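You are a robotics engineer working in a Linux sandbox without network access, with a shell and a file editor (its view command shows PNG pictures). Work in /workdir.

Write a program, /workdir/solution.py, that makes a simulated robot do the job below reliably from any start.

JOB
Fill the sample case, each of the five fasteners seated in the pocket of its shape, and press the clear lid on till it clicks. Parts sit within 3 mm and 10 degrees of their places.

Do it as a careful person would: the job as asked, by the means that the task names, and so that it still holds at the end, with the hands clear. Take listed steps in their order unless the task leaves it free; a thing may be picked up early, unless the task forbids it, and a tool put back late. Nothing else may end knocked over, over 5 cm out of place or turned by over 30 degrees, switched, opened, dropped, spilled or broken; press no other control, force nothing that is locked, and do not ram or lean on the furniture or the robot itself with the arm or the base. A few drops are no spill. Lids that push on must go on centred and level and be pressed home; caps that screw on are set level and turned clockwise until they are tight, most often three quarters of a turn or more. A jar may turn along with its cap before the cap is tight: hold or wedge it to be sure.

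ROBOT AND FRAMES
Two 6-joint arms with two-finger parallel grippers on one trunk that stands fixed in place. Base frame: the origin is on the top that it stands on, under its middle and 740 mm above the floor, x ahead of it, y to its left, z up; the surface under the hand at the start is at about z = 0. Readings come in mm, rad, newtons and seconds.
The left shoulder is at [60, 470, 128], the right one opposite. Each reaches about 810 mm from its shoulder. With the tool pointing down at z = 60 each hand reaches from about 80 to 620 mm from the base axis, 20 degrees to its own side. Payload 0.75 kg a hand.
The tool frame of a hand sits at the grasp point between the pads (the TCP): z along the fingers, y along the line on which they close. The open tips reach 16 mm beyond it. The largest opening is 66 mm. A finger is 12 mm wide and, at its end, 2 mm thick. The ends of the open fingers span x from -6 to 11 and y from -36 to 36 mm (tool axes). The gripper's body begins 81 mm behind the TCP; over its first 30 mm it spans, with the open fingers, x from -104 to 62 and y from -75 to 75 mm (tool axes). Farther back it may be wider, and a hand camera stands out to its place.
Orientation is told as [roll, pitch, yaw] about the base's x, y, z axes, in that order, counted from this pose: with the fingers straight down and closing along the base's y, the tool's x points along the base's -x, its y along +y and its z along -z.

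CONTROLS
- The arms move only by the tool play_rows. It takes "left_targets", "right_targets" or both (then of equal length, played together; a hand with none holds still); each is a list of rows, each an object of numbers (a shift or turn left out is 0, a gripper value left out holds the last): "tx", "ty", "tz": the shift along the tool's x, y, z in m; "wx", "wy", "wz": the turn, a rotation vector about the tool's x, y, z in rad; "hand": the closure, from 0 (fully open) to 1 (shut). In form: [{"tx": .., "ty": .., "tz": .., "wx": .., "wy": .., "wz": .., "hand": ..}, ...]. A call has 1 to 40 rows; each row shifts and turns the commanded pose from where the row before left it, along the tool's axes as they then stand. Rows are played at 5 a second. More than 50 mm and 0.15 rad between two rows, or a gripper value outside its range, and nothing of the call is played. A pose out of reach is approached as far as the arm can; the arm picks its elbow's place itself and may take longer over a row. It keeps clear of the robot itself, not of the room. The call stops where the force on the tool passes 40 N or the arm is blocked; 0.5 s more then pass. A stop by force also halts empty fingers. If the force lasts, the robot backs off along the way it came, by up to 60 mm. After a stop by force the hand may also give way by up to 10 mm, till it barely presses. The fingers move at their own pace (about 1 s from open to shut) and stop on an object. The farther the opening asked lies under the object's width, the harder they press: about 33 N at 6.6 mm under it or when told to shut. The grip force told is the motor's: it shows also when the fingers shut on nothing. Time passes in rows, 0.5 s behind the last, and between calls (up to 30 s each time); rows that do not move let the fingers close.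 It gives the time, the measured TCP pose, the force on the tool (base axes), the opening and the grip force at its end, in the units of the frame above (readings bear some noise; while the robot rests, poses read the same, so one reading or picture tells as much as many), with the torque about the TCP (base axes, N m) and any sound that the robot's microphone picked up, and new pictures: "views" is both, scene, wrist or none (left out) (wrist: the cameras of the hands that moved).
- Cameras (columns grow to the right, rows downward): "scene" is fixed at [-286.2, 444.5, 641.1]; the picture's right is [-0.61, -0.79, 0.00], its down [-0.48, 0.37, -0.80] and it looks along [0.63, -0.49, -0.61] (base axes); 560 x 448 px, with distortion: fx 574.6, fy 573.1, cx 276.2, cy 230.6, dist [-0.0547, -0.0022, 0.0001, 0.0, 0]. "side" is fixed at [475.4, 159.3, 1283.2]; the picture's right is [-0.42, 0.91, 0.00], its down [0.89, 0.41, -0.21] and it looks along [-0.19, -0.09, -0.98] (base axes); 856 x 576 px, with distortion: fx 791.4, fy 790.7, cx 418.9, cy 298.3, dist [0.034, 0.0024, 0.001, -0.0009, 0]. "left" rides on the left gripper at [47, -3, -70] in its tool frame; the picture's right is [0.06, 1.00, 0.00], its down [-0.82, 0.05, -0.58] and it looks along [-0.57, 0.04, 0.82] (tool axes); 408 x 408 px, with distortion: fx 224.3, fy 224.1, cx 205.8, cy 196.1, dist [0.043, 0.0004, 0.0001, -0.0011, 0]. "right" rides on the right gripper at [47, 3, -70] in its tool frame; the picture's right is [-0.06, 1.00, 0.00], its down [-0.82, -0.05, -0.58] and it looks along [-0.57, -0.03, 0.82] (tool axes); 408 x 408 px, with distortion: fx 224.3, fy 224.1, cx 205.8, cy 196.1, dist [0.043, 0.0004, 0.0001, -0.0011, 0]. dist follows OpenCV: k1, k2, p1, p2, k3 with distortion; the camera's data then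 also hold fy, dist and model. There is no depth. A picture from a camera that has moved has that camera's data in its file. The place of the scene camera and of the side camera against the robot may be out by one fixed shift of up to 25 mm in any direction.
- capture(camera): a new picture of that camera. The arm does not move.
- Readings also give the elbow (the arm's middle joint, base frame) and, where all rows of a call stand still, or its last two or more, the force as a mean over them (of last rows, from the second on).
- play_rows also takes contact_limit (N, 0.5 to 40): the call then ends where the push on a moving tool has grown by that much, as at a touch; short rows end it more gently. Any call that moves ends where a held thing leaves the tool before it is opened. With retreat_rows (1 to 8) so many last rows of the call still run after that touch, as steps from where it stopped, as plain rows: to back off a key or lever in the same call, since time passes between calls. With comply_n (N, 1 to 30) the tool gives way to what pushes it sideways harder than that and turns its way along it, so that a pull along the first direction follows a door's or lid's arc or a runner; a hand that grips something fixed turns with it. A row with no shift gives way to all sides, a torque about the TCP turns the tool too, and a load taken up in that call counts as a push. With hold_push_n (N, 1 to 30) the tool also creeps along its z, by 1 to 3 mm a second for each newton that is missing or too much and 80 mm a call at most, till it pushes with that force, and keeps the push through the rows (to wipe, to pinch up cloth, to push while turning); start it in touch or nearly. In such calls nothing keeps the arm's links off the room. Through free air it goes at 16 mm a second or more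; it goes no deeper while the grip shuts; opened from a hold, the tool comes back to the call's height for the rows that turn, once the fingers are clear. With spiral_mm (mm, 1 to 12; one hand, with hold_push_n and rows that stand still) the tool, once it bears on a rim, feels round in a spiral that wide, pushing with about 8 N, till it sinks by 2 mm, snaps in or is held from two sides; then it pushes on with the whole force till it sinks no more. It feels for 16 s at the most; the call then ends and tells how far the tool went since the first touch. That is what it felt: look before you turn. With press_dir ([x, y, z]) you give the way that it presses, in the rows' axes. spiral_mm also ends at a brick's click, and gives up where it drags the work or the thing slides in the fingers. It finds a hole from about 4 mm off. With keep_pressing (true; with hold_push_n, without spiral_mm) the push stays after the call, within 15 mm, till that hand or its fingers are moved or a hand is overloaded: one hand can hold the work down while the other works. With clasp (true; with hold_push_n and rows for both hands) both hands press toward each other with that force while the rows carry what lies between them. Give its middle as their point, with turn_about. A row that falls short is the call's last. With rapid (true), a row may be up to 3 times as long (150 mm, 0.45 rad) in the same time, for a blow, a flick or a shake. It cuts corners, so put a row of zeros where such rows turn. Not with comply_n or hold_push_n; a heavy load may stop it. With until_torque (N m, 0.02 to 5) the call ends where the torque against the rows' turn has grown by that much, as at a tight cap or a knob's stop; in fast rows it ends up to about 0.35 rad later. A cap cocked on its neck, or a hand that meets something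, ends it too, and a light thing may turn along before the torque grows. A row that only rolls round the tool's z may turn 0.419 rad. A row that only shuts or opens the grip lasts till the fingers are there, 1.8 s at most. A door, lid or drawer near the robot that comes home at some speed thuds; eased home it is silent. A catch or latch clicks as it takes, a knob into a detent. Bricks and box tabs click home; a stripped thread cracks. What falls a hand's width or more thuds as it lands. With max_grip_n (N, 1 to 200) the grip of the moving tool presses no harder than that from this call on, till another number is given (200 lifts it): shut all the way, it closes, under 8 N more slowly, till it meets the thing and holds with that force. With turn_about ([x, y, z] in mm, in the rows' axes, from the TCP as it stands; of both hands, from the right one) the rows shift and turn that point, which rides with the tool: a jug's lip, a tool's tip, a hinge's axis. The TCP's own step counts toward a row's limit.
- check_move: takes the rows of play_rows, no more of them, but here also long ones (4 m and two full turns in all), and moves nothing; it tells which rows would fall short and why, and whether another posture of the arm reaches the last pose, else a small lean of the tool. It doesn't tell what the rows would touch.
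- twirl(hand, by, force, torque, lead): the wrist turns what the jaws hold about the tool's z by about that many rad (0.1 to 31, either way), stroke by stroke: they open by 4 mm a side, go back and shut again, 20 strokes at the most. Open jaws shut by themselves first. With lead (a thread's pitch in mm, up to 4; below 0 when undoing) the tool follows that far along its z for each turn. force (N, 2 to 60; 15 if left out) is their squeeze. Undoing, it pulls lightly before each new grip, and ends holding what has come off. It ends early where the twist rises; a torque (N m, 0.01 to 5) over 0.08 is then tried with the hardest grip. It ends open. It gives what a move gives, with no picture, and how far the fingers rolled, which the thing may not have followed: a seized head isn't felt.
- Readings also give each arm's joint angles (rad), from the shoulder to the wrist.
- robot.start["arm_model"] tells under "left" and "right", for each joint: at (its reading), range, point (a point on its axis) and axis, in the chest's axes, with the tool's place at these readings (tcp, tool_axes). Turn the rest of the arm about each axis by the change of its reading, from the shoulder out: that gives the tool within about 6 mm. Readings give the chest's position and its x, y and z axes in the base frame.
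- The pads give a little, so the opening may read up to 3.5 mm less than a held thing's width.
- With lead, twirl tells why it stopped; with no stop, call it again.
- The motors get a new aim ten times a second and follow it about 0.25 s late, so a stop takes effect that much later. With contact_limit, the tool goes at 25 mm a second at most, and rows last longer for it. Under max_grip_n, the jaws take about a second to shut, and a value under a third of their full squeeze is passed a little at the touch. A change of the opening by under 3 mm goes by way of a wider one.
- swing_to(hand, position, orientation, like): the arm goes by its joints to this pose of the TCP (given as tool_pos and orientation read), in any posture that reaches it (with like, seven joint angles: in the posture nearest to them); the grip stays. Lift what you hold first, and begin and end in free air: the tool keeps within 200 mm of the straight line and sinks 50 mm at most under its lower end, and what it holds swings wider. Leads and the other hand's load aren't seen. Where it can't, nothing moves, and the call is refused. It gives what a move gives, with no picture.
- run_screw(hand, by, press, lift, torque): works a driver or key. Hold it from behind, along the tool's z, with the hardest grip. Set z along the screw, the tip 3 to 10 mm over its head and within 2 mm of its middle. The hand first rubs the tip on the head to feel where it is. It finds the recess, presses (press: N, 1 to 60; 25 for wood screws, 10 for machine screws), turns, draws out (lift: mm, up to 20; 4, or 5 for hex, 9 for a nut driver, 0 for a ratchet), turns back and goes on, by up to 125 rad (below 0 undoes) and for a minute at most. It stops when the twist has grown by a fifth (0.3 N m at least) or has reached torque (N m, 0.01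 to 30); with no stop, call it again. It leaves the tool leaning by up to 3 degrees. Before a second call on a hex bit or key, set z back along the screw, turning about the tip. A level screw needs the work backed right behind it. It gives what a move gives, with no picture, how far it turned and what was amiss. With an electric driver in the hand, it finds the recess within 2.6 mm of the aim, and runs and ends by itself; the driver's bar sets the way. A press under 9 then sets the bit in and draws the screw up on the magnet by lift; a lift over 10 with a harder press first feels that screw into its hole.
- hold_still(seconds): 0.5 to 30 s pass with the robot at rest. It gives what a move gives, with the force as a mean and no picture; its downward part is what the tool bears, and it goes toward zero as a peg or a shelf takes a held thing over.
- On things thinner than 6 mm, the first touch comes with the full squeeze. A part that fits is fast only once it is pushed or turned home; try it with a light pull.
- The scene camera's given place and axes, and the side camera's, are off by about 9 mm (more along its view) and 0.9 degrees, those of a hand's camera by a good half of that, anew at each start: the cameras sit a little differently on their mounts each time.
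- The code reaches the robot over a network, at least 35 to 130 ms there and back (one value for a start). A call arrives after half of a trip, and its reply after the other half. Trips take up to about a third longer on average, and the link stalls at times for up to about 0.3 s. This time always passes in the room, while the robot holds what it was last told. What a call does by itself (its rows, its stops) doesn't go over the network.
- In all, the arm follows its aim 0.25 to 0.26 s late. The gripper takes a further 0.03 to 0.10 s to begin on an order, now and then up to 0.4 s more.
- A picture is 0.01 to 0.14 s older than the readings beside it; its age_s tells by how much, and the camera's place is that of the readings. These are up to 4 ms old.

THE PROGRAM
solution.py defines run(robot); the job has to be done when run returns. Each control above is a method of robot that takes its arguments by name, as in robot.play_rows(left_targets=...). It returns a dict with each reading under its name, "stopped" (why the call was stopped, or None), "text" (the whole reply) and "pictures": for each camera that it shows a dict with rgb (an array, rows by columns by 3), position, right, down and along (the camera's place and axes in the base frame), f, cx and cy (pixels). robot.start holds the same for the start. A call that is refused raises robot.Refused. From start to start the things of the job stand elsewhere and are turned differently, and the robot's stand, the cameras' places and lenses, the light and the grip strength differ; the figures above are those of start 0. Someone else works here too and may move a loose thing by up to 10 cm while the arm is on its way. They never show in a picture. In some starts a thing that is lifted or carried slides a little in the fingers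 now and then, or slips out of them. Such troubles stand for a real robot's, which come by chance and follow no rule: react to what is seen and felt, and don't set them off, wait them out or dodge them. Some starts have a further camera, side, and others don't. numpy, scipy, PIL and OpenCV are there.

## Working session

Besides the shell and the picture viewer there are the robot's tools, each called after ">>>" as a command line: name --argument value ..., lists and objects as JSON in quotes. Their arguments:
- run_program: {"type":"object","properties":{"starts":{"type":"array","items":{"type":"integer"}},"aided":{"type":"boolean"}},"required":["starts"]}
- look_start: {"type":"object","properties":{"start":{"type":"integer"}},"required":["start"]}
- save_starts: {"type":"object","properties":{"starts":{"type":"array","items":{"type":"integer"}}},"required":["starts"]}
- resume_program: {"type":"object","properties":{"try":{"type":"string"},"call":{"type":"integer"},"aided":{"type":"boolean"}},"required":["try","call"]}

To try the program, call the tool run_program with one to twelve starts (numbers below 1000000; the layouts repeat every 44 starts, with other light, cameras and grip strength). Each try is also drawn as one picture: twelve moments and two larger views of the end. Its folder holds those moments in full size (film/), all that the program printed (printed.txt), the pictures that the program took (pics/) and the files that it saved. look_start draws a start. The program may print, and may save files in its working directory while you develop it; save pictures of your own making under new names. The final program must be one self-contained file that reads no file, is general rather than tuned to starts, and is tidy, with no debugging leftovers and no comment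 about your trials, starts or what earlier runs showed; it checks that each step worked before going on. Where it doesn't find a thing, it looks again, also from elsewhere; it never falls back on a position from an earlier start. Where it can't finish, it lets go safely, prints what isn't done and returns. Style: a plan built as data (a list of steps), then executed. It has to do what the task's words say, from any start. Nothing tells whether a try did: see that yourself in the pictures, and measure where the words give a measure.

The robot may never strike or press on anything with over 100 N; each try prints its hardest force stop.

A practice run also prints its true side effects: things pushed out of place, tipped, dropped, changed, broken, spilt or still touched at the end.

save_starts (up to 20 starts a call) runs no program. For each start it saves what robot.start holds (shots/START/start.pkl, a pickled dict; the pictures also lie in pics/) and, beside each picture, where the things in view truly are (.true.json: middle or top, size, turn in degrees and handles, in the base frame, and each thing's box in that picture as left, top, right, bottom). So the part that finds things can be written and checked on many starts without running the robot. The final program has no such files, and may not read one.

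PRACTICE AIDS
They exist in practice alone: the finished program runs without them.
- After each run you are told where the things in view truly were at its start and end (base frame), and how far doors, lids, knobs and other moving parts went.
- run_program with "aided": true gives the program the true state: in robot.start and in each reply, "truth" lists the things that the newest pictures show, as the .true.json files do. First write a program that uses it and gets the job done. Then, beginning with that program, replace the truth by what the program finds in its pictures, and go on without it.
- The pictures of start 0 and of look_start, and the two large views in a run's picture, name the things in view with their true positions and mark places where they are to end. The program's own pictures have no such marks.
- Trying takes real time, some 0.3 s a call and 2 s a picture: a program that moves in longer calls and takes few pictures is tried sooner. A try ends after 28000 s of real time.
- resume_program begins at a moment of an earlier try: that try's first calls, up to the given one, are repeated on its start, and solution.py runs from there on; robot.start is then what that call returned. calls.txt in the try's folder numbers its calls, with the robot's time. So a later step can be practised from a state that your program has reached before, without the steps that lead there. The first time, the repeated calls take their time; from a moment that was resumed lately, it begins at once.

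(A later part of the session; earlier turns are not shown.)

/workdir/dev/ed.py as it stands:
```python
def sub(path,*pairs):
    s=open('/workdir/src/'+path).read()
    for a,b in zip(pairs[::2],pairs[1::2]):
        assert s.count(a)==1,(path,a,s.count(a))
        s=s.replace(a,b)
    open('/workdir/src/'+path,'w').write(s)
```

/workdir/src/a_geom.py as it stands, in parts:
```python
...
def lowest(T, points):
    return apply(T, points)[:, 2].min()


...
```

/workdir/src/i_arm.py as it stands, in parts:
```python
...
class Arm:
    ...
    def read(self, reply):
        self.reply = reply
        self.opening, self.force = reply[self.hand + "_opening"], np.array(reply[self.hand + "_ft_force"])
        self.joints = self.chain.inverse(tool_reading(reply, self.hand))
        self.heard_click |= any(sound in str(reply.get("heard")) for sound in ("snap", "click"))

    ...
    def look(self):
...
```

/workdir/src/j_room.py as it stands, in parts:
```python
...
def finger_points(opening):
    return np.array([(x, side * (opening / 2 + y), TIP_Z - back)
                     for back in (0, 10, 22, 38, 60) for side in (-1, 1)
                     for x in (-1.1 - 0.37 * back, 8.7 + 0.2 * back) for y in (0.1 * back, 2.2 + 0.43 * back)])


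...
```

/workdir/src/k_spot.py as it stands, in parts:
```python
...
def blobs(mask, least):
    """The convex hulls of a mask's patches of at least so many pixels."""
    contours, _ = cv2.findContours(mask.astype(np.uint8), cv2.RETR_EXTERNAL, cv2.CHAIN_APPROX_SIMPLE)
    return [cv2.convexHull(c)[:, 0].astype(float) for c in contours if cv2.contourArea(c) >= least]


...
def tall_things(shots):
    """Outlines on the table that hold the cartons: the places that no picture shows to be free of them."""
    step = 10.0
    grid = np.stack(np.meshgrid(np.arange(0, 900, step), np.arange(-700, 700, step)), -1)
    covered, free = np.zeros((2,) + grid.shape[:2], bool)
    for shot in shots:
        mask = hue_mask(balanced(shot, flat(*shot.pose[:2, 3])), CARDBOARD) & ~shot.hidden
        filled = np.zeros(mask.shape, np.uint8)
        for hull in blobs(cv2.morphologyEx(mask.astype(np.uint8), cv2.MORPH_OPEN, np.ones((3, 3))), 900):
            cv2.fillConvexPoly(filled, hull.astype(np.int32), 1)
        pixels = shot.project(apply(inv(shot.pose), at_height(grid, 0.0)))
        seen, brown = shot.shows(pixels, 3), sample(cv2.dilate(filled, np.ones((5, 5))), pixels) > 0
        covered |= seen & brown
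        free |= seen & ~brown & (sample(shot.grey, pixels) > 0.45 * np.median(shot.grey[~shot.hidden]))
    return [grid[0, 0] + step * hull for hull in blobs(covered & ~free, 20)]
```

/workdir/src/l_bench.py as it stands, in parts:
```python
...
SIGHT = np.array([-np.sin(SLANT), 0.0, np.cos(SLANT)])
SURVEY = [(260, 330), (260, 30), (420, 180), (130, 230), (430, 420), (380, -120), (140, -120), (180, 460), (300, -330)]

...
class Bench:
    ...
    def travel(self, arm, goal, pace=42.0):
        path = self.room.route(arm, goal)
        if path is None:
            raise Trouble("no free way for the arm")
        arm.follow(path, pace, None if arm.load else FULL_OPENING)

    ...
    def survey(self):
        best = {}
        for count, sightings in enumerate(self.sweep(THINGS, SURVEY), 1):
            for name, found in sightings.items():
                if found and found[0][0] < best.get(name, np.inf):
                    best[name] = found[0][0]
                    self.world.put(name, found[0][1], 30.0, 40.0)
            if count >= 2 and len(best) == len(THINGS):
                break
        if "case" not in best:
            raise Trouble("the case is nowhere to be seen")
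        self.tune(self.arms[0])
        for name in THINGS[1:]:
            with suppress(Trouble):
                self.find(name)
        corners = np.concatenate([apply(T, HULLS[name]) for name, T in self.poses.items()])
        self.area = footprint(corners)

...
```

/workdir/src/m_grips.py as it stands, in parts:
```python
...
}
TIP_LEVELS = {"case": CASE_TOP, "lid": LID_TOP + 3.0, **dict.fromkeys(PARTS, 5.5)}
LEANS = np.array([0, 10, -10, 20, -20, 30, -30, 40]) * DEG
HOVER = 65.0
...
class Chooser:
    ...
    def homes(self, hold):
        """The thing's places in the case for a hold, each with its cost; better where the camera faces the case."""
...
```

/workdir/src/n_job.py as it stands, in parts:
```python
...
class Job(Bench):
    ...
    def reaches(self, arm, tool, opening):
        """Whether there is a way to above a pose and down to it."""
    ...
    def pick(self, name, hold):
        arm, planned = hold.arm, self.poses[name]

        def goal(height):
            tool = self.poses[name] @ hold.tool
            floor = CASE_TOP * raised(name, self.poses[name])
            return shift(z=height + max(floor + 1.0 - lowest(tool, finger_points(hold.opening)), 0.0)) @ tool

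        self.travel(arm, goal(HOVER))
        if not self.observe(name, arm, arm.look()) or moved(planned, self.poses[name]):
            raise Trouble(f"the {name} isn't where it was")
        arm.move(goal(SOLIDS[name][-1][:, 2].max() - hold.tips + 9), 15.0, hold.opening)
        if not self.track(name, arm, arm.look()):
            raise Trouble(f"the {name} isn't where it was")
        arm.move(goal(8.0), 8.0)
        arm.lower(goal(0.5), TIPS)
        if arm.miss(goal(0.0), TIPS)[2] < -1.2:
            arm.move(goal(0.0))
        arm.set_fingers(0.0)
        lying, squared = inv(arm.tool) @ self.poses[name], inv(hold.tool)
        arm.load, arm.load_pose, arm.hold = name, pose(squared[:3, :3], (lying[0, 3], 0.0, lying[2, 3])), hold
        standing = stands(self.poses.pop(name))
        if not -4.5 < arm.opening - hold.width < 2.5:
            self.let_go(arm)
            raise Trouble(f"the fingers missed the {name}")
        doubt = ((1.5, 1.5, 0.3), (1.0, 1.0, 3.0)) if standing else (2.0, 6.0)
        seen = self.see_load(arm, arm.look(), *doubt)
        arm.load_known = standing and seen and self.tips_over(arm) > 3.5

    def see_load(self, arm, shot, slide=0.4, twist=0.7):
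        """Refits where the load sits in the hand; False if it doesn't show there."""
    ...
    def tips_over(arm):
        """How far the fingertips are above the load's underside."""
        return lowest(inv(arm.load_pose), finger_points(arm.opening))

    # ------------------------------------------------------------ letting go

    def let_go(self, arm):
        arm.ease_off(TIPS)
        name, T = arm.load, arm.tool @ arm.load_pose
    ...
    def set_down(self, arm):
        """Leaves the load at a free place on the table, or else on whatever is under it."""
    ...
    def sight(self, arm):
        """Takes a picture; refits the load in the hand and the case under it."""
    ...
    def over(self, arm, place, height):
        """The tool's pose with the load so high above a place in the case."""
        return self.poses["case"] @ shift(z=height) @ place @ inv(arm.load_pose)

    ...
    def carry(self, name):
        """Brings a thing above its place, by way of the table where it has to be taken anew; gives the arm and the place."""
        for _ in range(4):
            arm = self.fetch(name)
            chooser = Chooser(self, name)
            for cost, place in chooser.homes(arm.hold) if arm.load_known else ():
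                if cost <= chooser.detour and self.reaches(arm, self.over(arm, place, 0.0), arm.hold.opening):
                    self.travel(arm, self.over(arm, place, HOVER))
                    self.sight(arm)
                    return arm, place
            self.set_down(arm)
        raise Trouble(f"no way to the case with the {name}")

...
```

```bash
cd /workdir; cat src/a_geom.py src/b_shot.py src/c_fingers.py src/g_kin.py
```

```text
from collections import Counter, namedtuple
from contextlib import suppress

import numpy as np
import cv2
from scipy import ndimage
from scipy.spatial.transform import Rotation

DEG = np.pi / 180
DOWN = np.diag([-1.0, 1.0, -1.0])
HANDS = ("left", "right")


# ---------------------------------------------------------------- poses (4 x 4 matrices, mm and rad)

def pose(rot=None, pos=None):
    out = np.eye(4)
    if rot is not None:
        out[:3, :3] = rot
    if pos is not None:
        out[:3, 3] = pos
    return out


def shift(x=0.0, y=0.0, z=0.0):
    return pose(None, (x, y, z))


def rotation(vector):
    return cv2.Rodrigues(np.asarray(vector, float))[0]


def turn(x=0.0, y=0.0, z=0.0):
    return pose(rotation((x, y, z)))


def flat(x, y, yaw=0.0, z=0.0):
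    return pose(rotation((0, 0, yaw)), (x, y, z))


def inv(T):
    return pose(T[:3, :3].T, -T[:3, :3].T @ T[:3, 3])


def from_vector(v):
    """Pose from three shifts and a rotation vector."""
    return pose(rotation(v[3:]), v[:3])


def to_vector(T):
    return np.r_[T[:3, 3], Rotation.from_matrix(T[:3, :3]).as_rotvec()]


def apply(T, points):
    return np.asarray(points, float) @ T[:3, :3].T + T[:3, 3]


def adjoint(T):
    """Carries a small motion (shift, turn) from the frame T into its parent frame."""
    x, y, z = T[:3, 3]
    out = np.zeros((6, 6))
    out[:3, :3] = out[3:, 3:] = T[:3, :3]
    out[:3, 3:] = np.array([[0, -z, y], [z, 0, -x], [-y, x, 0]]) @ T[:3, :3]
    return out


def spread(shifts, turns, frame=None):
    """Covariance of a small motion, from standard deviations (mm, degrees) along the axes of a frame."""
    cov = np.diag(np.r_[np.broadcast_to(shifts, 3), np.broadcast_to(turns, 3) * DEG] ** 2)
    return cov if frame is None else adjoint(frame) @ cov @ adjoint(frame).T


def yaw_of(T):
    return np.arctan2(T[1, 0] - T[0, 1], T[0, 0] + T[1, 1])


def tilt_of(T):
    return np.arccos(np.clip(T[2, 2], -1, 1))


def stands(T):
    """Whether a thing at this pose stands upright on the table."""
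    return T[2, 3] < 3 and tilt_of(T) < 3 * DEG


def lowest(T, points):
    return apply(T, points)[:, 2].min()


def twist_between(A, B):
    return np.linalg.norm(to_vector(inv(A) @ B)[3:])


def wrap(angle, period=2 * np.pi):
    return (angle + period / 2) % period - period / 2


def unit(v):
    return v / np.maximum(np.linalg.norm(v, axis=-1, keepdims=True), 1e-9)


def at_height(xy, z):
    xy = np.asarray(xy, float)
    return np.concatenate([xy, np.broadcast_to(z, xy.shape[:-1])[..., None]], -1)


def box_points(*spans):
    return np.stack(np.meshgrid(*(np.linspace(a, b, 2 + int((b - a) / 32)) for a, b in spans)), -1).reshape(-1, 3)


# ---------------------------------------------------------------- convex outlines (anticlockwise)

def oblong(a, b, cut):
    return np.array([(a, cut - b), (a, b - cut), (a - cut, b), (cut - a, b),
                     (-a, b - cut), (-a, cut - b), (cut - a, -b), (a - cut, -b)], float)


def disc(r, n=24):
    t = np.arange(n) * 2 * np.pi / n
    return r * np.c_[np.cos(t), np.sin(t)]


def stadium(a, b):
    t = np.linspace(-np.pi / 2, np.pi / 2, 9)
    half = np.c_[a - b + b * np.cos(t), b * np.sin(t)]
    return np.r_[half, -half]


def wedge(a, wide, narrow, cut, nick):
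    slope = (wide - narrow) / (2 * a)
    half = np.array([(a, narrow - nick), (a - nick, narrow + nick * slope), (cut - a, wide - cut * slope), (-a, wide - cut)])
    return np.r_[half, half[::-1] * (1, -1)]


def footprint(points):
    return cv2.convexHull(np.rint(2 * points[:, :2]).astype(np.int32))[:, 0] / 2


def outside(outline, xy):
    """About how far points lie outside a convex outline; below zero inside it."""
    along = unit(np.roll(outline, -1, 0) - outline)
    normal = np.c_[along[:, 1], -along[:, 0]]
    return (np.asarray(xy)[..., :2] @ normal.T - (outline * normal).sum(1)).max(-1)


def along_outline(outline, spacing, shortest=0.0):
    """Points round an outline, and its direction at each."""
    points, directions = [], []
    for a, b in zip(outline, np.roll(outline, -1, 0)):
        length = np.linalg.norm(b - a)
        if length > shortest:
            n = max(1, int(length / spacing))
            points.append(a + (b - a) * ((np.arange(n) + 0.5) / n)[:, None])
            directions.append(np.tile((b - a) / length, (n, 1)))
    return np.concatenate(points), np.concatenate(directions)


# ---------------------------------------------------------------- pictures

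class Shot:
    """One picture with its lens, the pose of its camera and the pixels that the fingers hide."""

    def __init__(self, picture):
        self.rgb = np.asarray(picture["rgb"], np.float32)
        self.grey = self.rgb.mean(2)
        self.size = np.array(self.grey.shape[::-1])
        self.focal = np.array([picture["f"], picture.get("fy", picture["f"])], float)
        self.centre = np.array([picture["cx"], picture["cy"]], float)
        self.dist = np.array(picture.get("dist", np.zeros(5)), float)
        axes = np.array([picture["right"], picture["down"], picture["along"]], float).T
        self.pose = pose(Rotation.from_matrix(axes).as_matrix(), picture["position"])
        self.hidden = np.zeros(self.grey.shape, bool)

    def project(self, points):
        """Pixels of points in the camera's frame."""
        xy = np.clip(points[..., :2] / np.maximum(points[..., 2:], 1e-3), -2.0, 2.0)
        x, y = xy[..., 0], xy[..., 1]
        k1, k2, p1, p2, k3 = self.dist
        r2 = np.minimum(x * x + y * y, 2.5)
        gain = 1 + r2 * (k1 + r2 * (k2 + r2 * k3))
        bent = np.stack([x * gain + 2 * p1 * x * y + p2 * (r2 + 2 * x * x),
                         y * gain + p1 * (r2 + 2 * y * y) + 2 * p2 * x * y], -1)
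        return bent * self.focal + self.centre

    def rays(self, pixels):
        """Directions in the camera's frame, with a depth of one."""
        bent = (np.asarray(pixels, float).reshape(-1, 1, 2) - self.centre) / self.focal
        return at_height(cv2.undistortPoints(bent, np.eye(3), self.dist)[:, 0], 1.0)

    def on_plane(self, pixels, z):
        """Where the rays of pixels meet the level z of the base frame."""
        rays = self.rays(pixels) @ self.pose[:3, :3].T
        eye = self.pose[:3, 3]
        return eye + rays * ((z - eye[2]) / np.minimum(rays[:, 2:], -0.05))

    def shows(self, pixels, margin=1.0):
        inside = ((pixels >= margin) & (pixels <= self.size - 1 - margin)).all(-1)
        index = np.clip(np.rint(pixels), 0, self.size - 1).astype(int)
        return inside & ~self.hidden[index[..., 1], index[..., 0]]

    def hide(self, points):
        """Marks what lies behind a convex thing, given by points in the camera's frame."""
        mask = np.zeros(self.grey.shape, np.uint8)
        cv2.fillConvexPoly(mask, cv2.convexHull(np.rint(self.project(points)).astype(np.int32)), 1)
        self.hidden = self.hidden | (cv2.dilate(mask, np.ones((5, 5))) > 0)

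    def top_view(self, image, frame, half, step):
        """The image redrawn on the plane z = 0 of a frame (rows along its y), and where that is known."""
        x, y = np.meshgrid(*(np.arange(-h, h + step / 2, step) for h in half))
        pixels = self.project(apply(inv(self.pose) @ frame, at_height(np.stack([x, y], -1), 0.0)))
        return sample(image, pixels), self.shows(pixels)


def sample(image, pixels):
    if pixels.size == 0:
        return np.zeros(pixels.shape[:-1] + image.shape[2:], np.float32)
    rows = pixels.astype(np.float32).reshape(len(pixels), -1, 2)
    values = cv2.remap(image, rows[..., 0], rows[..., 1], cv2.INTER_LINEAR, borderMode=cv2.BORDER_REPLICATE)
    return values.reshape(pixels.shape[:-1] + image.shape[2:])


def profiles(image, pixels, normals, steps, span=1):
    """The image across an edge at each pixel, smoothed along the edge by so many pixels each way."""
    across = pixels[:, None] + steps[None, :, None] * normals[:, None]
    side = (normals[:, ::-1] * (1, -1))[:, None]
    return np.mean([sample(image, across + k * side) for k in range(-span, span + 1)], axis=0)


def peaks(score, steps, reach):
    """Place and height of each row's peak; of two peaks the one nearer the middle is favoured."""
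    top = np.zeros(score.shape, bool)
    top[:, 1:-1] = (score[:, 1:-1] >= score[:, :-2]) & (score[:, 1:-1] > score[:, 2:])
    top &= np.abs(steps) <= reach
    best = np.where(top, score * (1 - 0.5 * (steps / reach) ** 2), -np.inf).argmax(1).clip(1, len(steps) - 2)
    rows = np.arange(len(score))
    a, b, c = score[rows, best - 1], score[rows, best], score[rows, best + 1]
    nudge = 0.5 * (a - c) / np.minimum(a - 2 * b + c, -1e-6)
    return steps[best] + np.clip(nudge, -1, 1) * (steps[1] - steps[0]), np.where(top[rows, best], b, 0.0)


def find_steps(image, pixels, normals, reach, least, span=1):
    """Offsets along the normals at which the image rises most, and whether it rises enough."""
    steps = np.arange(-reach - 2, reach + 2.01, 0.25)
    slope = 4 * ndimage.gaussian_filter1d(profiles(image, pixels, normals, steps, span), 2.5, axis=1, order=1)
    offset, height = peaks(slope, steps, reach)
    return offset, height > least


def image_normals(shot, T, points, directions, outward):
    """Pixels of edge points, and the edges' normals in the picture, on the side of the outward vectors."""
    pixels = shot.project(apply(T, points))
    along = unit(shot.project(apply(T, points + 0.1 * directions)) - pixels)
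    normals = along[:, ::-1] * (1, -1)
    side = ((shot.project(apply(T, points + 0.1 * outward)) - pixels) * normals).sum(1)
    return pixels, normals * np.where(side < 0, -1, 1)[:, None]


class Fit:
    """A fitted pose, with its covariance (in its own frame) and how many edge points bear it out."""

    def __init__(self, T, cov, good, sought):
        self.T, self.cov, self.good = T, cov, good
        self.share = good / max(sought, 1)


def fit_pose(views, guess, cov, reaches, start=None, noise=1.0):
    """Fits a model's pose in the camera's frame to edges, against a guess with a covariance.

    A view is (shot, match), where match(shot, T, reach) gives model points, their edges' normals,
    the pixels found and which were found.
    """
    T = guess if start is None else start
    prior = np.linalg.inv(cov)
    info, good, sought = prior, 0, 0
    for reach in reaches:
        found = [(shot, *match(shot, T, reach)) for shot, match in views]
        sought = sum(len(item[-1]) for item in found)
        scale = max(0.35 * reach, 0.5)
        for _ in range(3):
            rows, errors = [], []
            for shot, points, normals, pixels, ok in found:
                points, normals = points[ok], normals[ok]
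                here = shot.project(apply(T, points))
                slopes = np.stack([((shot.project(apply(T, points + 0.01 * axis)) - here) * normals).sum(1)
                                   for axis in np.eye(3)], 1) / 0.01
                rows.append(np.c_[slopes, np.cross(points, slopes)])
                errors.append(((pixels[ok] - here) * normals).sum(1))
            rows, errors = np.concatenate(rows), np.concatenate(errors)
            weights = 1 / (1 + (errors / scale) ** 2) ** 2 / (noise * max(1.0, scale)) ** 2
            info = prior + rows.T @ (rows * weights[:, None])
            T = T @ from_vector(np.linalg.solve(info, rows.T @ (weights * errors) - prior @ to_vector(inv(guess) @ T)))
            good = int((np.abs(errors) < 0.8).sum())
    return Fit(T, np.linalg.inv(info), good, sought)


# ---------------------------------------------------------------- the fingers as their camera sees them

TIP_Z = 16.0
PAD_X = 3.8
# The outline of a finger: where each edge starts (y from the pad), its way, its outer side and its length.
FINGER_EDGES = (((-1.1, -0.1, TIP_Z), (1.0, 0.0, 0.0), (0.0, -1.0, 0.0), 9.5),
                ((-1.1, -0.1, TIP_Z), (-0.367, 0.103, -1.0), (-0.3, -1.0, 0.0), 48.0),
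                ((8.7, 2.2, TIP_Z), (0.202, 0.429, -1.0), (1.0, 0.0, 0.4), 34.0))


def finger_edges(opening):
    points, directions, outward = [], [], []
    for side in (-1, 1):
        mirror = np.array([1, side, 1])
        for start, way, out, length in FINGER_EDGES:
            steps = np.arange(1.5, length - 1, 1.2)[:, None]
            points.append((np.add(start, (0, opening / 2, 0)) + steps * way) * mirror)
            directions.append(np.tile(unit(mirror * way), (len(steps), 1)))
            outward.append(np.tile(mirror * out, (len(steps), 1)))
    return [np.concatenate(v) for v in (points, directions, outward)]


def finger_mask(shot, tool, opening, margin=3):
    """The pixels that the fingers hide; tool is the tool's pose in the camera's frame."""
    mask = np.zeros(shot.grey.shape, np.uint8)
    _, (inner, inner_way, _, _), (outer, outer_way, _, _) = FINGER_EDGES
    steps = np.linspace(0, 62, 12)[:, None]
    border = np.r_[(outer + 0.62 * steps * outer_way)[::-1], [(8.8, -0.1, TIP_Z)], inner + steps * inner_way]
    for side in (-1, 1):
        pixels = shot.project(apply(tool, (border + (0, opening / 2, 0)) * (1, side, 1)))
        far = shot.centre[0] + side * 2000
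        pixels = np.r_[pixels, [(pixels[-1, 0], 2000), (far, 2000), (far, pixels[0, 1])]]
        cv2.fillPoly(mask, [np.rint(pixels).astype(np.int32)], 1)
    return cv2.dilate(mask, cv2.getStructuringElement(cv2.MORPH_ELLIPSE, (2 * margin + 1,) * 2)) > 0


def calibrate_mount(looks, given):
    """The tool's pose in the camera's frame, from pictures of the fingers: (shot, opening) pairs."""
    shifts = np.stack(np.meshgrid(*[np.arange(-20, 20.1, 1.5)] * 3), -1).reshape(-1, 3)
    score, views = 0, []
    for shot, opening in looks:
        points, directions, outward = finger_edges(opening)
        near = np.flatnonzero(points[:, 2] > -10)[::2]
        _, normals = image_normals(shot, given, points[near], directions[near], outward[near])
        pixels = shot.project(apply(given, points[near] + shifts[:, None]))
        light = np.log(cv2.GaussianBlur(shot.grey, (0, 0), 1.0) + 10)
        score = score + np.minimum(sample(light, pixels + 2 * normals) - sample(light, pixels - 2 * normals), 0.2).mean(1)

        def match(shot, T, reach, edges=(points, directions, outward)):
            pixels, normals = image_normals(shot, T, *edges)
            seen = shot.shows(pixels, reach + 2)
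            offset, ok = find_steps(shot.grey, pixels[seen], normals[seen], reach, 4.0)
            return edges[0][seen], normals[seen], pixels[seen] + offset[:, None] * normals[seen], ok

        views.append((shot, match))
    cov, starts = spread((3.5, 3.5, 6.5), 0.4, inv(given)), []
    for candidate in shifts[np.argsort(-score)[:1000]]:
        if all(np.linalg.norm(candidate - other) > 4 for other in starts):
            starts.append(candidate)

    def best_from(poses):
        return max((fit_pose(views, given, cov, (5, 4, 3, 2), T, noise=0.6) for T in poses), key=lambda fit: fit.good)

    rough = best_from(given @ shift(*start) for start in starts[:8]).T
    return best_from(rough @ shift(0.3 * along, 0.0, along) for along in np.arange(-7.5, 7.6, 1.5))


# ---------------------------------------------------------------- the arms' kinematics

JOINTS = [0, 1, 3, 4, 5, 6]


def tool_reading(reply, hand):
    return pose(Rotation.from_euler("xyz", reply[hand + "_orientation"]).as_matrix() @ DOWN, reply[hand + "_tool_pos"])


class Chain:
    """Waist, shoulder, elbow and a wrist whose three axes meet, laid out with all joints at zero."""

    def __init__(self, start, hand):
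        model = start["arm_model"][hand]
        self.limits = np.array(model["range"])[JOINTS]
        self.axes = unit(np.array(model["axis"])[JOINTS])
        self.points = np.array(model["point"])[JOINTS] + np.subtract(start[hand + "_tool_pos"], model["tcp"])
        self.tool = tool_reading(start, hand)
        frames = self.frames(-np.array(model["at"])[JOINTS])
        self.axes = np.array([f[:3, :3] @ a for f, a in zip(frames, self.axes)])
        self.points = np.array([apply(f, p) for f, p in zip(frames, self.points)])
        self.tool = frames[-1] @ self.tool
        self.shoulder = self.points[1]
        self.wrist_in_tool = apply(inv(self.tool), self.points[4])

    def frames(self, q):
        out, T = [], np.eye(4)
        for axis, point, angle in zip(self.axes, self.points, q):
            rot = rotation(axis * angle)
            T = T @ pose(rot, point - rot @ point)
            out.append(T)
        return out

    def forward(self, q):
        return self.frames(q)[-1] @ self.tool

    def jacobian(self, q):
        """The tool's shift and turn (base axes) for a turn of each joint."""
        frames = self.frames(q)
        axes = np.array([f[:3, :3] @ a for f, a in zip(frames, self.axes)])
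        points = np.array([apply(f, p) for f, p in zip(frames, self.points)])
        return np.r_[np.cross(axes, (frames[-1] @ self.tool)[:3, 3] - points).T, axes.T]

    def inverse(self, T):
        """The joints for a tool pose, elbow up and wrist bent down; None where the arm is too short."""
        upper, fore = self.points[2] - self.shoulder, self.points[4] - self.points[2]
        reach = apply(T, self.wrist_in_tool) - self.shoulder
        a, b, c = np.linalg.norm([upper, fore, reach], axis=1)
        if not abs(a - b) + 1 < c < a + b - 0.01:
            return None
        rise = np.arcsin(reach[2] / c)
        upper_rise = rise + np.arccos((a * a + c * c - b * b) / (2 * a * c))
        fore_rise = rise - np.arccos((b * b + c * c - a * a) / (2 * b * c))
        ahead = np.cross(self.axes[1], (0, 0, 1))
        q = np.zeros(6)
        q[0] = self.axes[0, 2] * wrap(np.arctan2(reach[1], reach[0]) - np.arctan2(ahead[1], ahead[0]))
        q[1] = np.arctan2(upper[2], upper @ ahead) - upper_rise
        q[2] = wrap(np.arctan2(fore[2], fore @ ahead) - fore_rise - q[1])
        basis = np.array([self.axes[3], self.axes[4], np.cross(self.axes[3], self.axes[4])])
        m = basis @ self.frames(q[:3])[-1][:3, :3].T @ T[:3, :3] @ self.tool[:3, :3].T @ basis.T
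        q[3] = np.arctan2(m[1, 0], -m[2, 0])
        q[4] = np.arccos(np.clip(m[0, 0], -1, 1))
        q[5] = np.arctan2(m[0, 1], m[0, 2]) * np.sign(self.axes[5] @ self.axes[3])
        return q
```

```bash
cd /workdir; cat dev/log.py dev/mk.sh dev/sm.sh dev/t64.py dev/ed.py; cat dev/devlib.py | head -80; cat dev/show.py
```

```text
_run=run
def run(robot):
    import builtins
    R=Rec(robot); out=open('exp.txt','w'); t0=time.process_time()
    def P(*a): builtins.print(len(R.log),*a,file=out,flush=True)
    np.set_printoptions(precision=2,suppress=True,linewidth=170,formatter={'float':lambda v:'%5.2f'%v})
    def vec(v): return np.r_[v[:3],v[3:]/DEG]
    def xy(T): return '(%.0f,%.0f,%.0f,%.0f°%s)'%(T[0,3],T[1,3],T[2,3],yaw_of(T)/DEG,'' if stands(T) else ' TILT %.0f'%(tilt_of(T)/DEG))
    fits=[]; cur={}; saved=[]
    def wrap_(cls,name):
        def deco(f):
            o=getattr(cls,name); saved.append((cls,name,o)); setattr(cls,name,lambda *a,**k:f(o,*a,**k))
        return deco
    @wrap_(Bench,'fit')
    def _(o,J,name,*a,**k):
        f=o(J,name,*a,**k)
        if f.share>.4: R.notes.append(dict(i=len(R.log),name=name,T=f.T,share=f.share,guess=a[1],cov=a[2],pose=a[0].pose,hidden=np.packbits(a[0].hidden),seated=dict(J.seated),loads=[(x.load,x.mount@x.load_pose) for x in J.arms if x.load]))
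        fits.append('%s %.2f/%d'%(name[:4],f.share,f.good)); return f
    @wrap_(Job,'sight')
    def _(o,J,arm):
        fits.clear(); pl=cur.get('p'); b=vec(J.offset(arm,pl)) if pl is not None else ''; lp=arm.load_pose
        try: o(J,arm)
        finally: P('    sight',b,vec(J.offset(arm,pl)) if pl is not None and arm.load and 'case' in J.poses else 'slid %s'%vec(to_vector(inv(lp)@arm.load_pose)),'F%.0f'%arm.force[2],*fits[:6])
    @wrap_(Job,'enter')
    def _(o,J,arm,place):
        cur['p']=place
        try: o(J,arm,place)
        finally: cur.clear()
    @wrap_(Job,'pick')
    def _(o,J,name,hold):
        fits.clear(); P('  pick',name,hold.arm.hand,xy(J.poses[name]),'lean %.0f'%(tilt_of(hold.tool@pose(DOWN))/DEG),'r %.0f'%hold.arm.radius(J.poses[name]),'t=%.0f'%R.last['time'])
        try: o(J,name,hold)
        finally: P('    opening %.1f'%hold.arm.opening,vec(to_vector(hold.tool@hold.arm.load_pose)) if hold.arm.load else '',*fits[-6:])
    @wrap_(Job,'see_seat')
    def _(o,J,name,*a):
        pl=J.seated[name]; r=o(J,name,*a); f=lastfit[0]; P('    seat',name,r,'%.2f/%d'%(f.share,f.good),vec(to_vector(inv(pl)@J.seated[name]))[[0,1,5]] if r else ''); return r
    lastfit=[None]; ofp=fit_pose
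    def fp(*a,**k): lastfit[0]=ofp(*a,**k); return lastfit[0]
    globals()['fit_pose']=fp
    @wrap_(Arm,'feel_round')
    def _(o,arm,pt,r):
        z=arm.tool[2,3]; F=arm.force[2]; o(arm,pt,r); P('    feel %.1f F %.0f -> %.0f dz %.1f'%(r,F,arm.force[2],arm.tool[2,3]-z))
    @wrap_(Job,'draw_case')
    def _(o,J,by):
        P('  draw case',xy(J.poses['case']),by[:2,3]); o(J,by)
    @wrap_(Job,'set_down')
    def _(o,J,arm):
        n=arm.load; o(J,arm); P('  set down',n,xy(J.poses[n]))
    @wrap_(Bench,'find')
    def _(o,J,name,*a):
        fits.clear(); n=len(R.log); b=xy(J.poses[name]) if name in J.poses else None
        try: return o(J,name,*a)
        finally: P('  find',name,b,xy(J.poses[name]) if name in J.poses else None,'calls',len(R.log)-n,*fits[-5:])
    @wrap_(Arm,'read')
    def _(o,arm,reply):
        o(arm,reply); x=[l for l in reply.get('text','').split('\n') if l.startswith(('heard','stopped'))]
        if x and reply is not R.start: P('  !',x,arm.tool[:3,3],arm.force)
    def pr(*a): P('>>',*a); builtins.print(*a)
    globals()['print']=pr
    try: _run(R)
    finally:
        P('cpu %.0f'%(time.process_time()-t0)); R.save()
        for c,n,o in saved: setattr(c,n,o)
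        globals()['fit_pose']=ofp
#!/bin/bash
# experiment build: library + recorder + given file
cat /workdir/src/[a-y]_*.py /workdir/dev/devlib.py /workdir/dev/$1 > /workdir/solution.py
#!/bin/bash
# short summary of runs: troubles, sounds, relays
for d in /workdir/runs/$1_*; do echo "== $(basename $d) $(grep -c 'pick ' $d/exp.txt) picks, $(grep -c ' sight' $d/exp.txt) sights"; grep -E '>>|!|set down|False|cpu' $d/exp.txt | cut -c1-170 | head -${2:-14}; done
"""tips_over and the outcome of each ease_in."""
from rp import *
import sys
for run in sys.argv[1:]:
    cur={}
    def patch(G,rp):
        @hook(G['Job'],'enter')
        def _(o,J,arm,place):
            cur['J']=J; cur['p']=place; o(J,arm,place)
        @hook(G['Arm'],'ease_in')
        def _(o,arm,goal,point,*k):
            n=rp.i; o(arm,goal,point,*k); J=cur['J']; off=J.offset(arm,cur['p'])
            if arm.load!='lid': print(run[4:],n,'%-8s'%arm.load,'lean %2.0f'%(tilt_of(arm.hold.tool@pose(DOWN))/DEG),'tips %.1f'%J.tips_over(arm),'off',np.round(off[:3],1),'tips over case %.1f'%(J.tips_over(arm)+off[2]-6.4),'F %.0f'%arm.force[2],'calls',rp.i-n,flush=True)
    replay(run,patch)
def sub(path,*pairs):
    s=open('/workdir/src/'+path).read()
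    for a,b in zip(pairs[::2],pairs[1::2]):
        assert s.count(a)==1,(path,a,s.count(a))
        s=s.replace(a,b)
    open('/workdir/src/'+path,'w').write(s)
import pickle, time
class Rec:
    """Records every call and reply (pictures without pixels) for offline replay."""
    def __init__(s,robot):
        s.robot=robot; s.start=robot.start; s.Refused=robot.Refused; s.log=[]; s.notes=[]; s.last=robot.start; s.truth={}
        s.note_truth(robot.start)
    def note_truth(s,r):
        for t in r.get('truth') or []: s.truth[t['name']]=t
    def __getattr__(s,name):
        def call(**kw):
            try: r=getattr(s.robot,name)(**kw)
            except s.Refused as e:
                s.log.append((name,kw,str(e))); raise
            s.log.append((name,kw,dict(r))); s.note_truth(r)
            if 'time' in r: s.last=r
            return r
        return call
    def save(s):
        pickle.dump(dict(start=dict(s.start),log=s.log,notes=s.notes),open('rec.pkl','wb'))
TN={'sample case':'case','two-hole stopper':'two-hole','ball stopper':'ball','wheel stopper':'wheel','strap buckle':'buckle','cube stopper':'cube','case lid':'lid'}
def vs_truth(rec,poses):
    out=[]
    for k,t in rec.truth.items():
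        n=TN.get(k)
        if n:
            if n not in poses: out.append(n+':none'); continue
            T=poses[n]; out.append('%s:(%.0f,%.0f,%.0f°)'%(n,T[0,3]-t['centre'][0],T[1,3]-t['centre'][1],wrap(yaw_of(T)-t['yaw']*DEG,PERIODS[n] or .01)/DEG))
    return ' '.join(sorted(out))
from rec import *
import sys
R=rec(sys.argv[1]); P=pics(R)
a=int(sys.argv[2]) if len(sys.argv)>2 else 0; b=int(sys.argv[3]) if len(sys.argv)>3 else 10**9
ims=[]
for i,h,p in P:
    if a<=i<=b:
        im=bgr(p,.7).copy(); cv2.putText(im,'%d %s'%(i,h[0]),(5,20),0,.7,(0,0,255),2); ims.append(im)
n=3 if len(ims)<=9 else 4
ims=ims[-12:]
while len(ims)%n: ims.append(ims[0]*0)
cv2.imwrite('/workdir/view/a.png',np.vstack([np.hstack(ims[i:i+n]) for i in range(0,len(ims),n)]))
```

```bash
cd /workdir/dev && python - <<'E'
from ed import sub
sub('m_grips.py','TIP_LEVELS = {"case": CASE_TOP, "lid": LID_TOP + 3.0, **dict.fromkeys(PARTS, 5.5)}',
 'TIP_LEVELS = {"case": CASE_TOP, "lid": LID_TOP + 3.0, "buckle": 6.2, "wheel": 6.7, "two-hole": 6.7, "cube": 7.5, "ball": 5.7}')
sub('n_job.py','''        seen = self.see_load(arm, arm.look(), *doubt)
        arm.load_known = standing and seen and self.tips_over(arm) > 3.5
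''','''        arm.load_known = self.see_load(arm, arm.look(), *doubt) and standing
''',
'''        return lowest(inv(arm.load_pose), finger_points(arm.opening))
''','''        return lowest(inv(arm.load_pose), finger_points(arm.opening))

    def well_held(self, arm):
        """Whether the load can go far enough into its place before the fingertips meet the case."""
        return arm.load_known and self.tips_over(arm) > 3.6
''',
'''            for cost, place in chooser.homes(arm.hold) if arm.load_known else ():
                if cost <= chooser.detour and self.reaches(arm, self.over(arm, place, 0.0), arm.hold.opening):
                    self.travel(arm, self.over(arm, place, HOVER))
                    self.sight(arm)
                    return arm, place
            self.set_down(arm)
''','''            homes = [place for cost, place in chooser.homes(arm.hold) if cost <= chooser.detour and self.well_held(arm)]
            place = next((place for place in homes if self.reaches(arm, self.over(arm, place, 0.0), arm.hold.opening)), None)
            if place is not None:
                self.travel(arm, self.over(arm, place, HOVER))
                self.sight(arm)
                if self.well_held(arm):
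                    return arm, place
            self.set_down(arm)
''')
sub('l_bench.py','SURVEY = [(260, 330), (260, 30), (420, 180), ','SURVEY = [(260, 330), (480, 240), (260, 30), ','if count >= 2 and','if count >= 3 and')
sub('k_spot.py','''    return [grid[0, 0] + step * hull for hull in blobs(covered & ~free, 20)]''',
'''    return [grid[0, 0] + step * hull for hull in blobs(ndimage.binary_dilation(covered & ~free), 35)]''')
E
sed -i "s/P('    opening %.1f'%hold.arm.opening,/P('    opening %.1f'%hold.arm.opening,'tips %.1f'%J.tips_over(hold.arm) if hold.arm.load else '',/; s/'F%.0f'%arm.force\[2\],\*fits\[:6\])/'F%.0f'%arm.force[2],'tips %.1f'%J.tips_over(arm) if arm.load else '',*fits[:6])/" log.py; cd ..; bash dev/mk.sh log.py; python -c "import ast;ast.parse(open('solution.py').read())"; grep -n "tips" dev/log.py | cut -c1-200
```

```text
23:        finally: P('    sight',b,vec(J.offset(arm,pl)) if pl is not None and arm.load and 'case' in J.poses else 'slid %s'%vec(to_vector(inv(lp)@arm.load_pose)),'F%.0f'%arm.force[2],'tips %.1f'%J.t
33:        finally: P('    opening %.1f'%hold.arm.opening,'tips %.1f'%J.tips_over(hold.arm) if hold.arm.load else '',vec(to_vector(hold.tool@hold.arm.load_pose)) if hold.arm.load else '',*fits[-6:])
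```

>>> run_program --starts '[9,11,18,30]' --aided true

```text
start 9: the program ran to its end; ended at 498 s after 453 calls; force stops 2, the hardest at 40 N; side effects: none; picture: runs/031_start9/film.png
truly, at the start (base frame, mm): sample case middle [108.0, 277.0, 11.0], turned -97.0 degrees; two-hole stopper middle [102.0, 36.0, 7.0], turned 91.0 degrees; ball stopper middle [240.0, 40.0, 11.0], turned 154.0 degrees; wheel stopper middle [315.0, 365.0, 7.0], turned 10.0 degrees; strap buckle middle [335.0, 202.0, 7.0], turned 100.0 degrees; cube stopper middle [248.0, 155.0, 11.0], turned 23.0 degrees; case lid middle [413.0, 40.0, 25.0], turned 110.0 degrees; leaflet middle [554.0, -430.0, 133.0], turned -90.0 degrees; dispenser foot middle [275.0, -430.0, 49.0], turned -90.0 degrees; spool middle [255.0, -600.0, 29.0], turned -90.0 degrees; empty spool middle [365.0, -670.0, 29.0], turned -90.0 degrees; scrap tray middle [285.0, -230.0, 13.0], turned -90.0 degrees; stock carton middle [595.0, 470.0, 60.0], turned -88.0 degrees; stock carton middle [605.0, 200.0, 50.0], turned -93.0 degrees
truly, at the end (base frame, mm): sample case middle [108.0, 249.0, 11.0], turned -97.0 degrees; two-hole stopper middle [90.0, 314.0, 22.0], turned 82.0 degrees; ball stopper middle [83.0, 253.0, 26.0], turned -157.0 degrees; wheel stopper middle [74.0, 191.0, 22.0], turned -97.0 degrees; strap buckle middle [141.0, 308.0, 22.0], turned 83.0 degrees; cube stopper middle [126.0, 185.0, 26.0], turned 173.0 degrees; case lid middle [108.0, 249.0, 34.0], turned -97.0 degrees; leaflet middle [554.0, -430.0, 133.0], turned -90.0 degrees; dispenser foot middle [275.0, -430.0, 49.0], turned -90.0 degrees; spool middle [255.0, -600.0, 29.0], turned -90.0 degrees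; empty spool middle [365.0, -670.0, 29.0], turned -90.0 degrees; stock carton middle [595.0, 470.0, 60.0], turned -88.0 degrees; scrap tray middle [285.0, -230.0, 13.0], turned -90.0 degrees; stock carton middle [605.0, 200.0, 50.0], turned -93.0 degrees
make room round the case: stopped in row 8 (left hand): the force on the tool passed its limit at 40 N (the readings are from after the stop); the commanded pose is now the measured one
make room round the case: stopped in row 7 (left hand): the force on the tool passed its limit at 40 N (the readings are from after the stop); the commanded pose is now the measured one
make room round the case: the case stays too near an arm's foot
The case is filled and its lid has clicked home.

start 11: the program ran to its end; ended at 579 s after 469 calls; force stops 3, the hardest at 43 N; side effects: none; picture: runs/031_start11/film.png
truly, at the start (base frame, mm): sample case middle [117.0, 287.0, 11.0], turned -32.0 degrees; two-hole stopper middle [250.0, 69.0, 7.0], turned 174.0 degrees; ball stopper middle [263.0, 283.0, 11.0], turned 136.0 degrees; wheel stopper middle [439.0, 307.0, 7.0], turned -25.0 degrees; strap buckle middle [372.0, -144.0, 7.0], turned -102.0 degrees; cube stopper middle [242.0, 143.0, 11.0], turned 170.0 degrees; case lid middle [368.0, 127.0, 25.0], turned -94.0 degrees; scrap tray middle [335.0, -280.0, 13.0], turned -90.0 degrees; stock carton middle [645.0, 420.0, 60.0], turned -88.0 degrees; stock carton middle [655.0, 150.0, 50.0], turned -93.0 degrees
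truly, at the end (base frame, mm): sample case middle [120.0, 254.0, 11.0], turned -34.0 degrees; two-hole stopper middle [54.0, 268.0, 22.0], turned 145.0 degrees; ball stopper middle [105.0, 234.0, 26.0], turned 99.0 degrees; wheel stopper middle [156.0, 198.0, 22.0], turned -34.0 degrees; strap buckle middle [83.0, 311.0, 22.0], turned -34.0 degrees; cube stopper middle [185.0, 242.0, 26.0], turned -125.0 degrees; case lid middle [120.0, 254.0, 34.0], turned 146.0 degrees; dispenser foot middle [325.0, -480.0, 49.0], turned -90.0 degrees; scrap tray middle [335.0, -280.0, 13.0], turned -90.0 degrees; leaflet middle [604.0, -480.0, 133.0], turned -90.0 degrees; spool middle [305.0, -650.0, 29.0], turned -90.0 degrees; stock carton middle [645.0, 420.0, 60.0], turned -88.0 degrees; empty spool middle [415.0, -720.0, 29.0], turned -90.0 degrees; stock carton middle [655.0, 150.0, 50.0], turned -93.0 degrees
make room round the case: stopped in row 5 (left hand): the force on the tool passed its limit at 43 N (the readings are from after the stop); the commanded pose is now the measured one
make room round the case: stopped in row 6 (left hand): the force on the tool passed its limit at 40 N (the readings are from after the stop); the commanded pose is now the measured one
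make room round the case: stopped in row 4 (left hand): the force on the tool passed its limit at 40 N (the readings are from after the stop); the commanded pose is now the measured one
make room round the case: the case isn't where it was
make room round the case: the case isn't where it was
make room round the case: the case isn't where it was
make room round the case: the case isn't where it was
make room round the case: the case isn't where it was
The case is filled and its lid has clicked home.

start 18: the program ran to its end; ended at 507 s after 466 calls; force stops 0; side effects: none; picture: runs/031_start18/film.png
truly, at the start (base frame, mm): sample case middle [139.0, 262.0, 11.0], turned -164.0 degrees; two-hole stopper middle [213.0, 52.0, 7.0], turned -84.0 degrees; ball stopper middle [326.0, 142.0, 11.0], turned -47.0 degrees; wheel stopper middle [426.0, 257.0, 7.0], turned -65.0 degrees; strap buckle middle [305.0, 4.0, 7.0], turned -151.0 degrees; cube stopper middle [324.0, 233.0, 11.0], turned -1.0 degrees; case lid middle [481.0, 29.0, 25.0], turned 51.0 degrees; leaflet middle [554.0, -380.0, 133.0], turned -90.0 degrees; empty spool middle [365.0, -620.0, 29.0], turned -90.0 degrees; spool middle [255.0, -550.0, 29.0], turned -90.0 degrees; dispenser foot middle [275.0, -380.0, 49.0], turned -90.0 degrees; scrap tray middle [285.0, -180.0, 13.0], turned -90.0 degrees; stock carton middle [605.0, 250.0, 50.0], turned -93.0 degrees
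truly, at the end (base frame, mm): sample case middle [140.0, 261.0, 11.0], turned -165.0 degrees; two-hole stopper middle [193.0, 302.0, 22.0], turned -165.0 degrees; ball stopper middle [133.0, 285.0, 26.0], turned -126.0 degrees; wheel stopper middle [74.0, 270.0, 22.0], turned -164.0 degrees; strap buckle middle [206.0, 252.0, 22.0], turned 15.0 degrees; cube stopper middle [87.0, 220.0, 26.0], turned 15.0 degrees; case lid middle [140.0, 261.0, 34.0], turned 15.0 degrees; leaflet middle [554.0, -380.0, 133.0], turned -90.0 degrees; dispenser foot middle [275.0, -380.0, 49.0], turned -90.0 degrees; spool middle [255.0, -550.0, 29.0], turned -90.0 degrees; empty spool middle [365.0, -620.0, 29.0], turned -90.0 degrees; stock carton middle [595.0, 520.0, 60.0], turned -88.0 degrees; stock carton middle [605.0, 250.0, 50.0], turned -93.0 degrees; scrap tray middle [285.0, -180.0, 13.0], turned -90.0 degrees
The case is filled and its lid has clicked home.

start 30: the program ran to its end; ended at 436 s after 381 calls; force stops 0; side effects: none; picture: runs/031_start30/film.png
truly, at the start (base frame, mm): sample case middle [178.0, -50.0, 11.0], turned 54.0 degrees; two-hole stopper middle [173.0, 115.0, 7.0], turned -65.0 degrees; ball stopper middle [291.0, 311.0, 11.0], turned -33.0 degrees; wheel stopper middle [480.0, 228.0, 7.0], turned -53.0 degrees; strap buckle middle [274.0, 179.0, 7.0], turned 141.0 degrees; cube stopper middle [254.0, 270.0, 11.0], turned 98.0 degrees; case lid middle [353.0, 445.0, 25.0], turned -18.0 degrees; dispenser foot middle [325.0, -480.0, 49.0], turned -90.0 degrees; leaflet middle [604.0, -480.0, 133.0], turned -90.0 degrees; spool middle [305.0, -650.0, 29.0], turned -90.0 degrees; scrap tray middle [335.0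, -280.0, 13.0], turned -90.0 degrees; empty spool middle [415.0, -720.0, 29.0], turned -90.0 degrees
truly, at the end (base frame, mm): sample case middle [177.0, -49.0, 11.0], turned 55.0 degrees; two-hole stopper middle [163.0, -115.0, 22.0], turned 54.0 degrees; ball stopper middle [197.0, -66.0, 26.0], turned 43.0 degrees; wheel stopper middle [234.0, -12.0, 22.0], turned 55.0 degrees; strap buckle middle [120.0, -84.0, 22.0], turned -125.0 degrees; cube stopper middle [192.0, 18.0, 26.0], turned -35.0 degrees; case lid middle [353.0, 445.0, 25.0], turned -18.0 degrees; dispenser foot middle [325.0, -480.0, 49.0], turned -90.0 degrees; scrap tray middle [335.0, -280.0, 13.0], turned -90.0 degrees; leaflet middle [604.0, -480.0, 133.0], turned -90.0 degrees; spool middle [305.0, -650.0, 29.0], turned -90.0 degrees; stock carton middle [645.0, 420.0, 60.0], turned -88.0 degrees; empty spool middle [415.0, -720.0, 29.0], turned -90.0 degrees; stock carton middle [655.0, 150.0, 50.0], turned -93.0 degrees
seat the wheel: the wheel has shifted in the hand
seat the cube: the cube isn't where it was
seat the ball: the ball isn't seated
seat the ball: no way to take the ball
seat the ball: no way to take the ball
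seat the ball: no way to take the ball
seat the ball: no way to take the ball
seat the ball: no way to take the ball
seat the ball: no way to take the ball
seat the ball: no way to take the ball
Not done: seat the ball; check the filling; press the lid on
```

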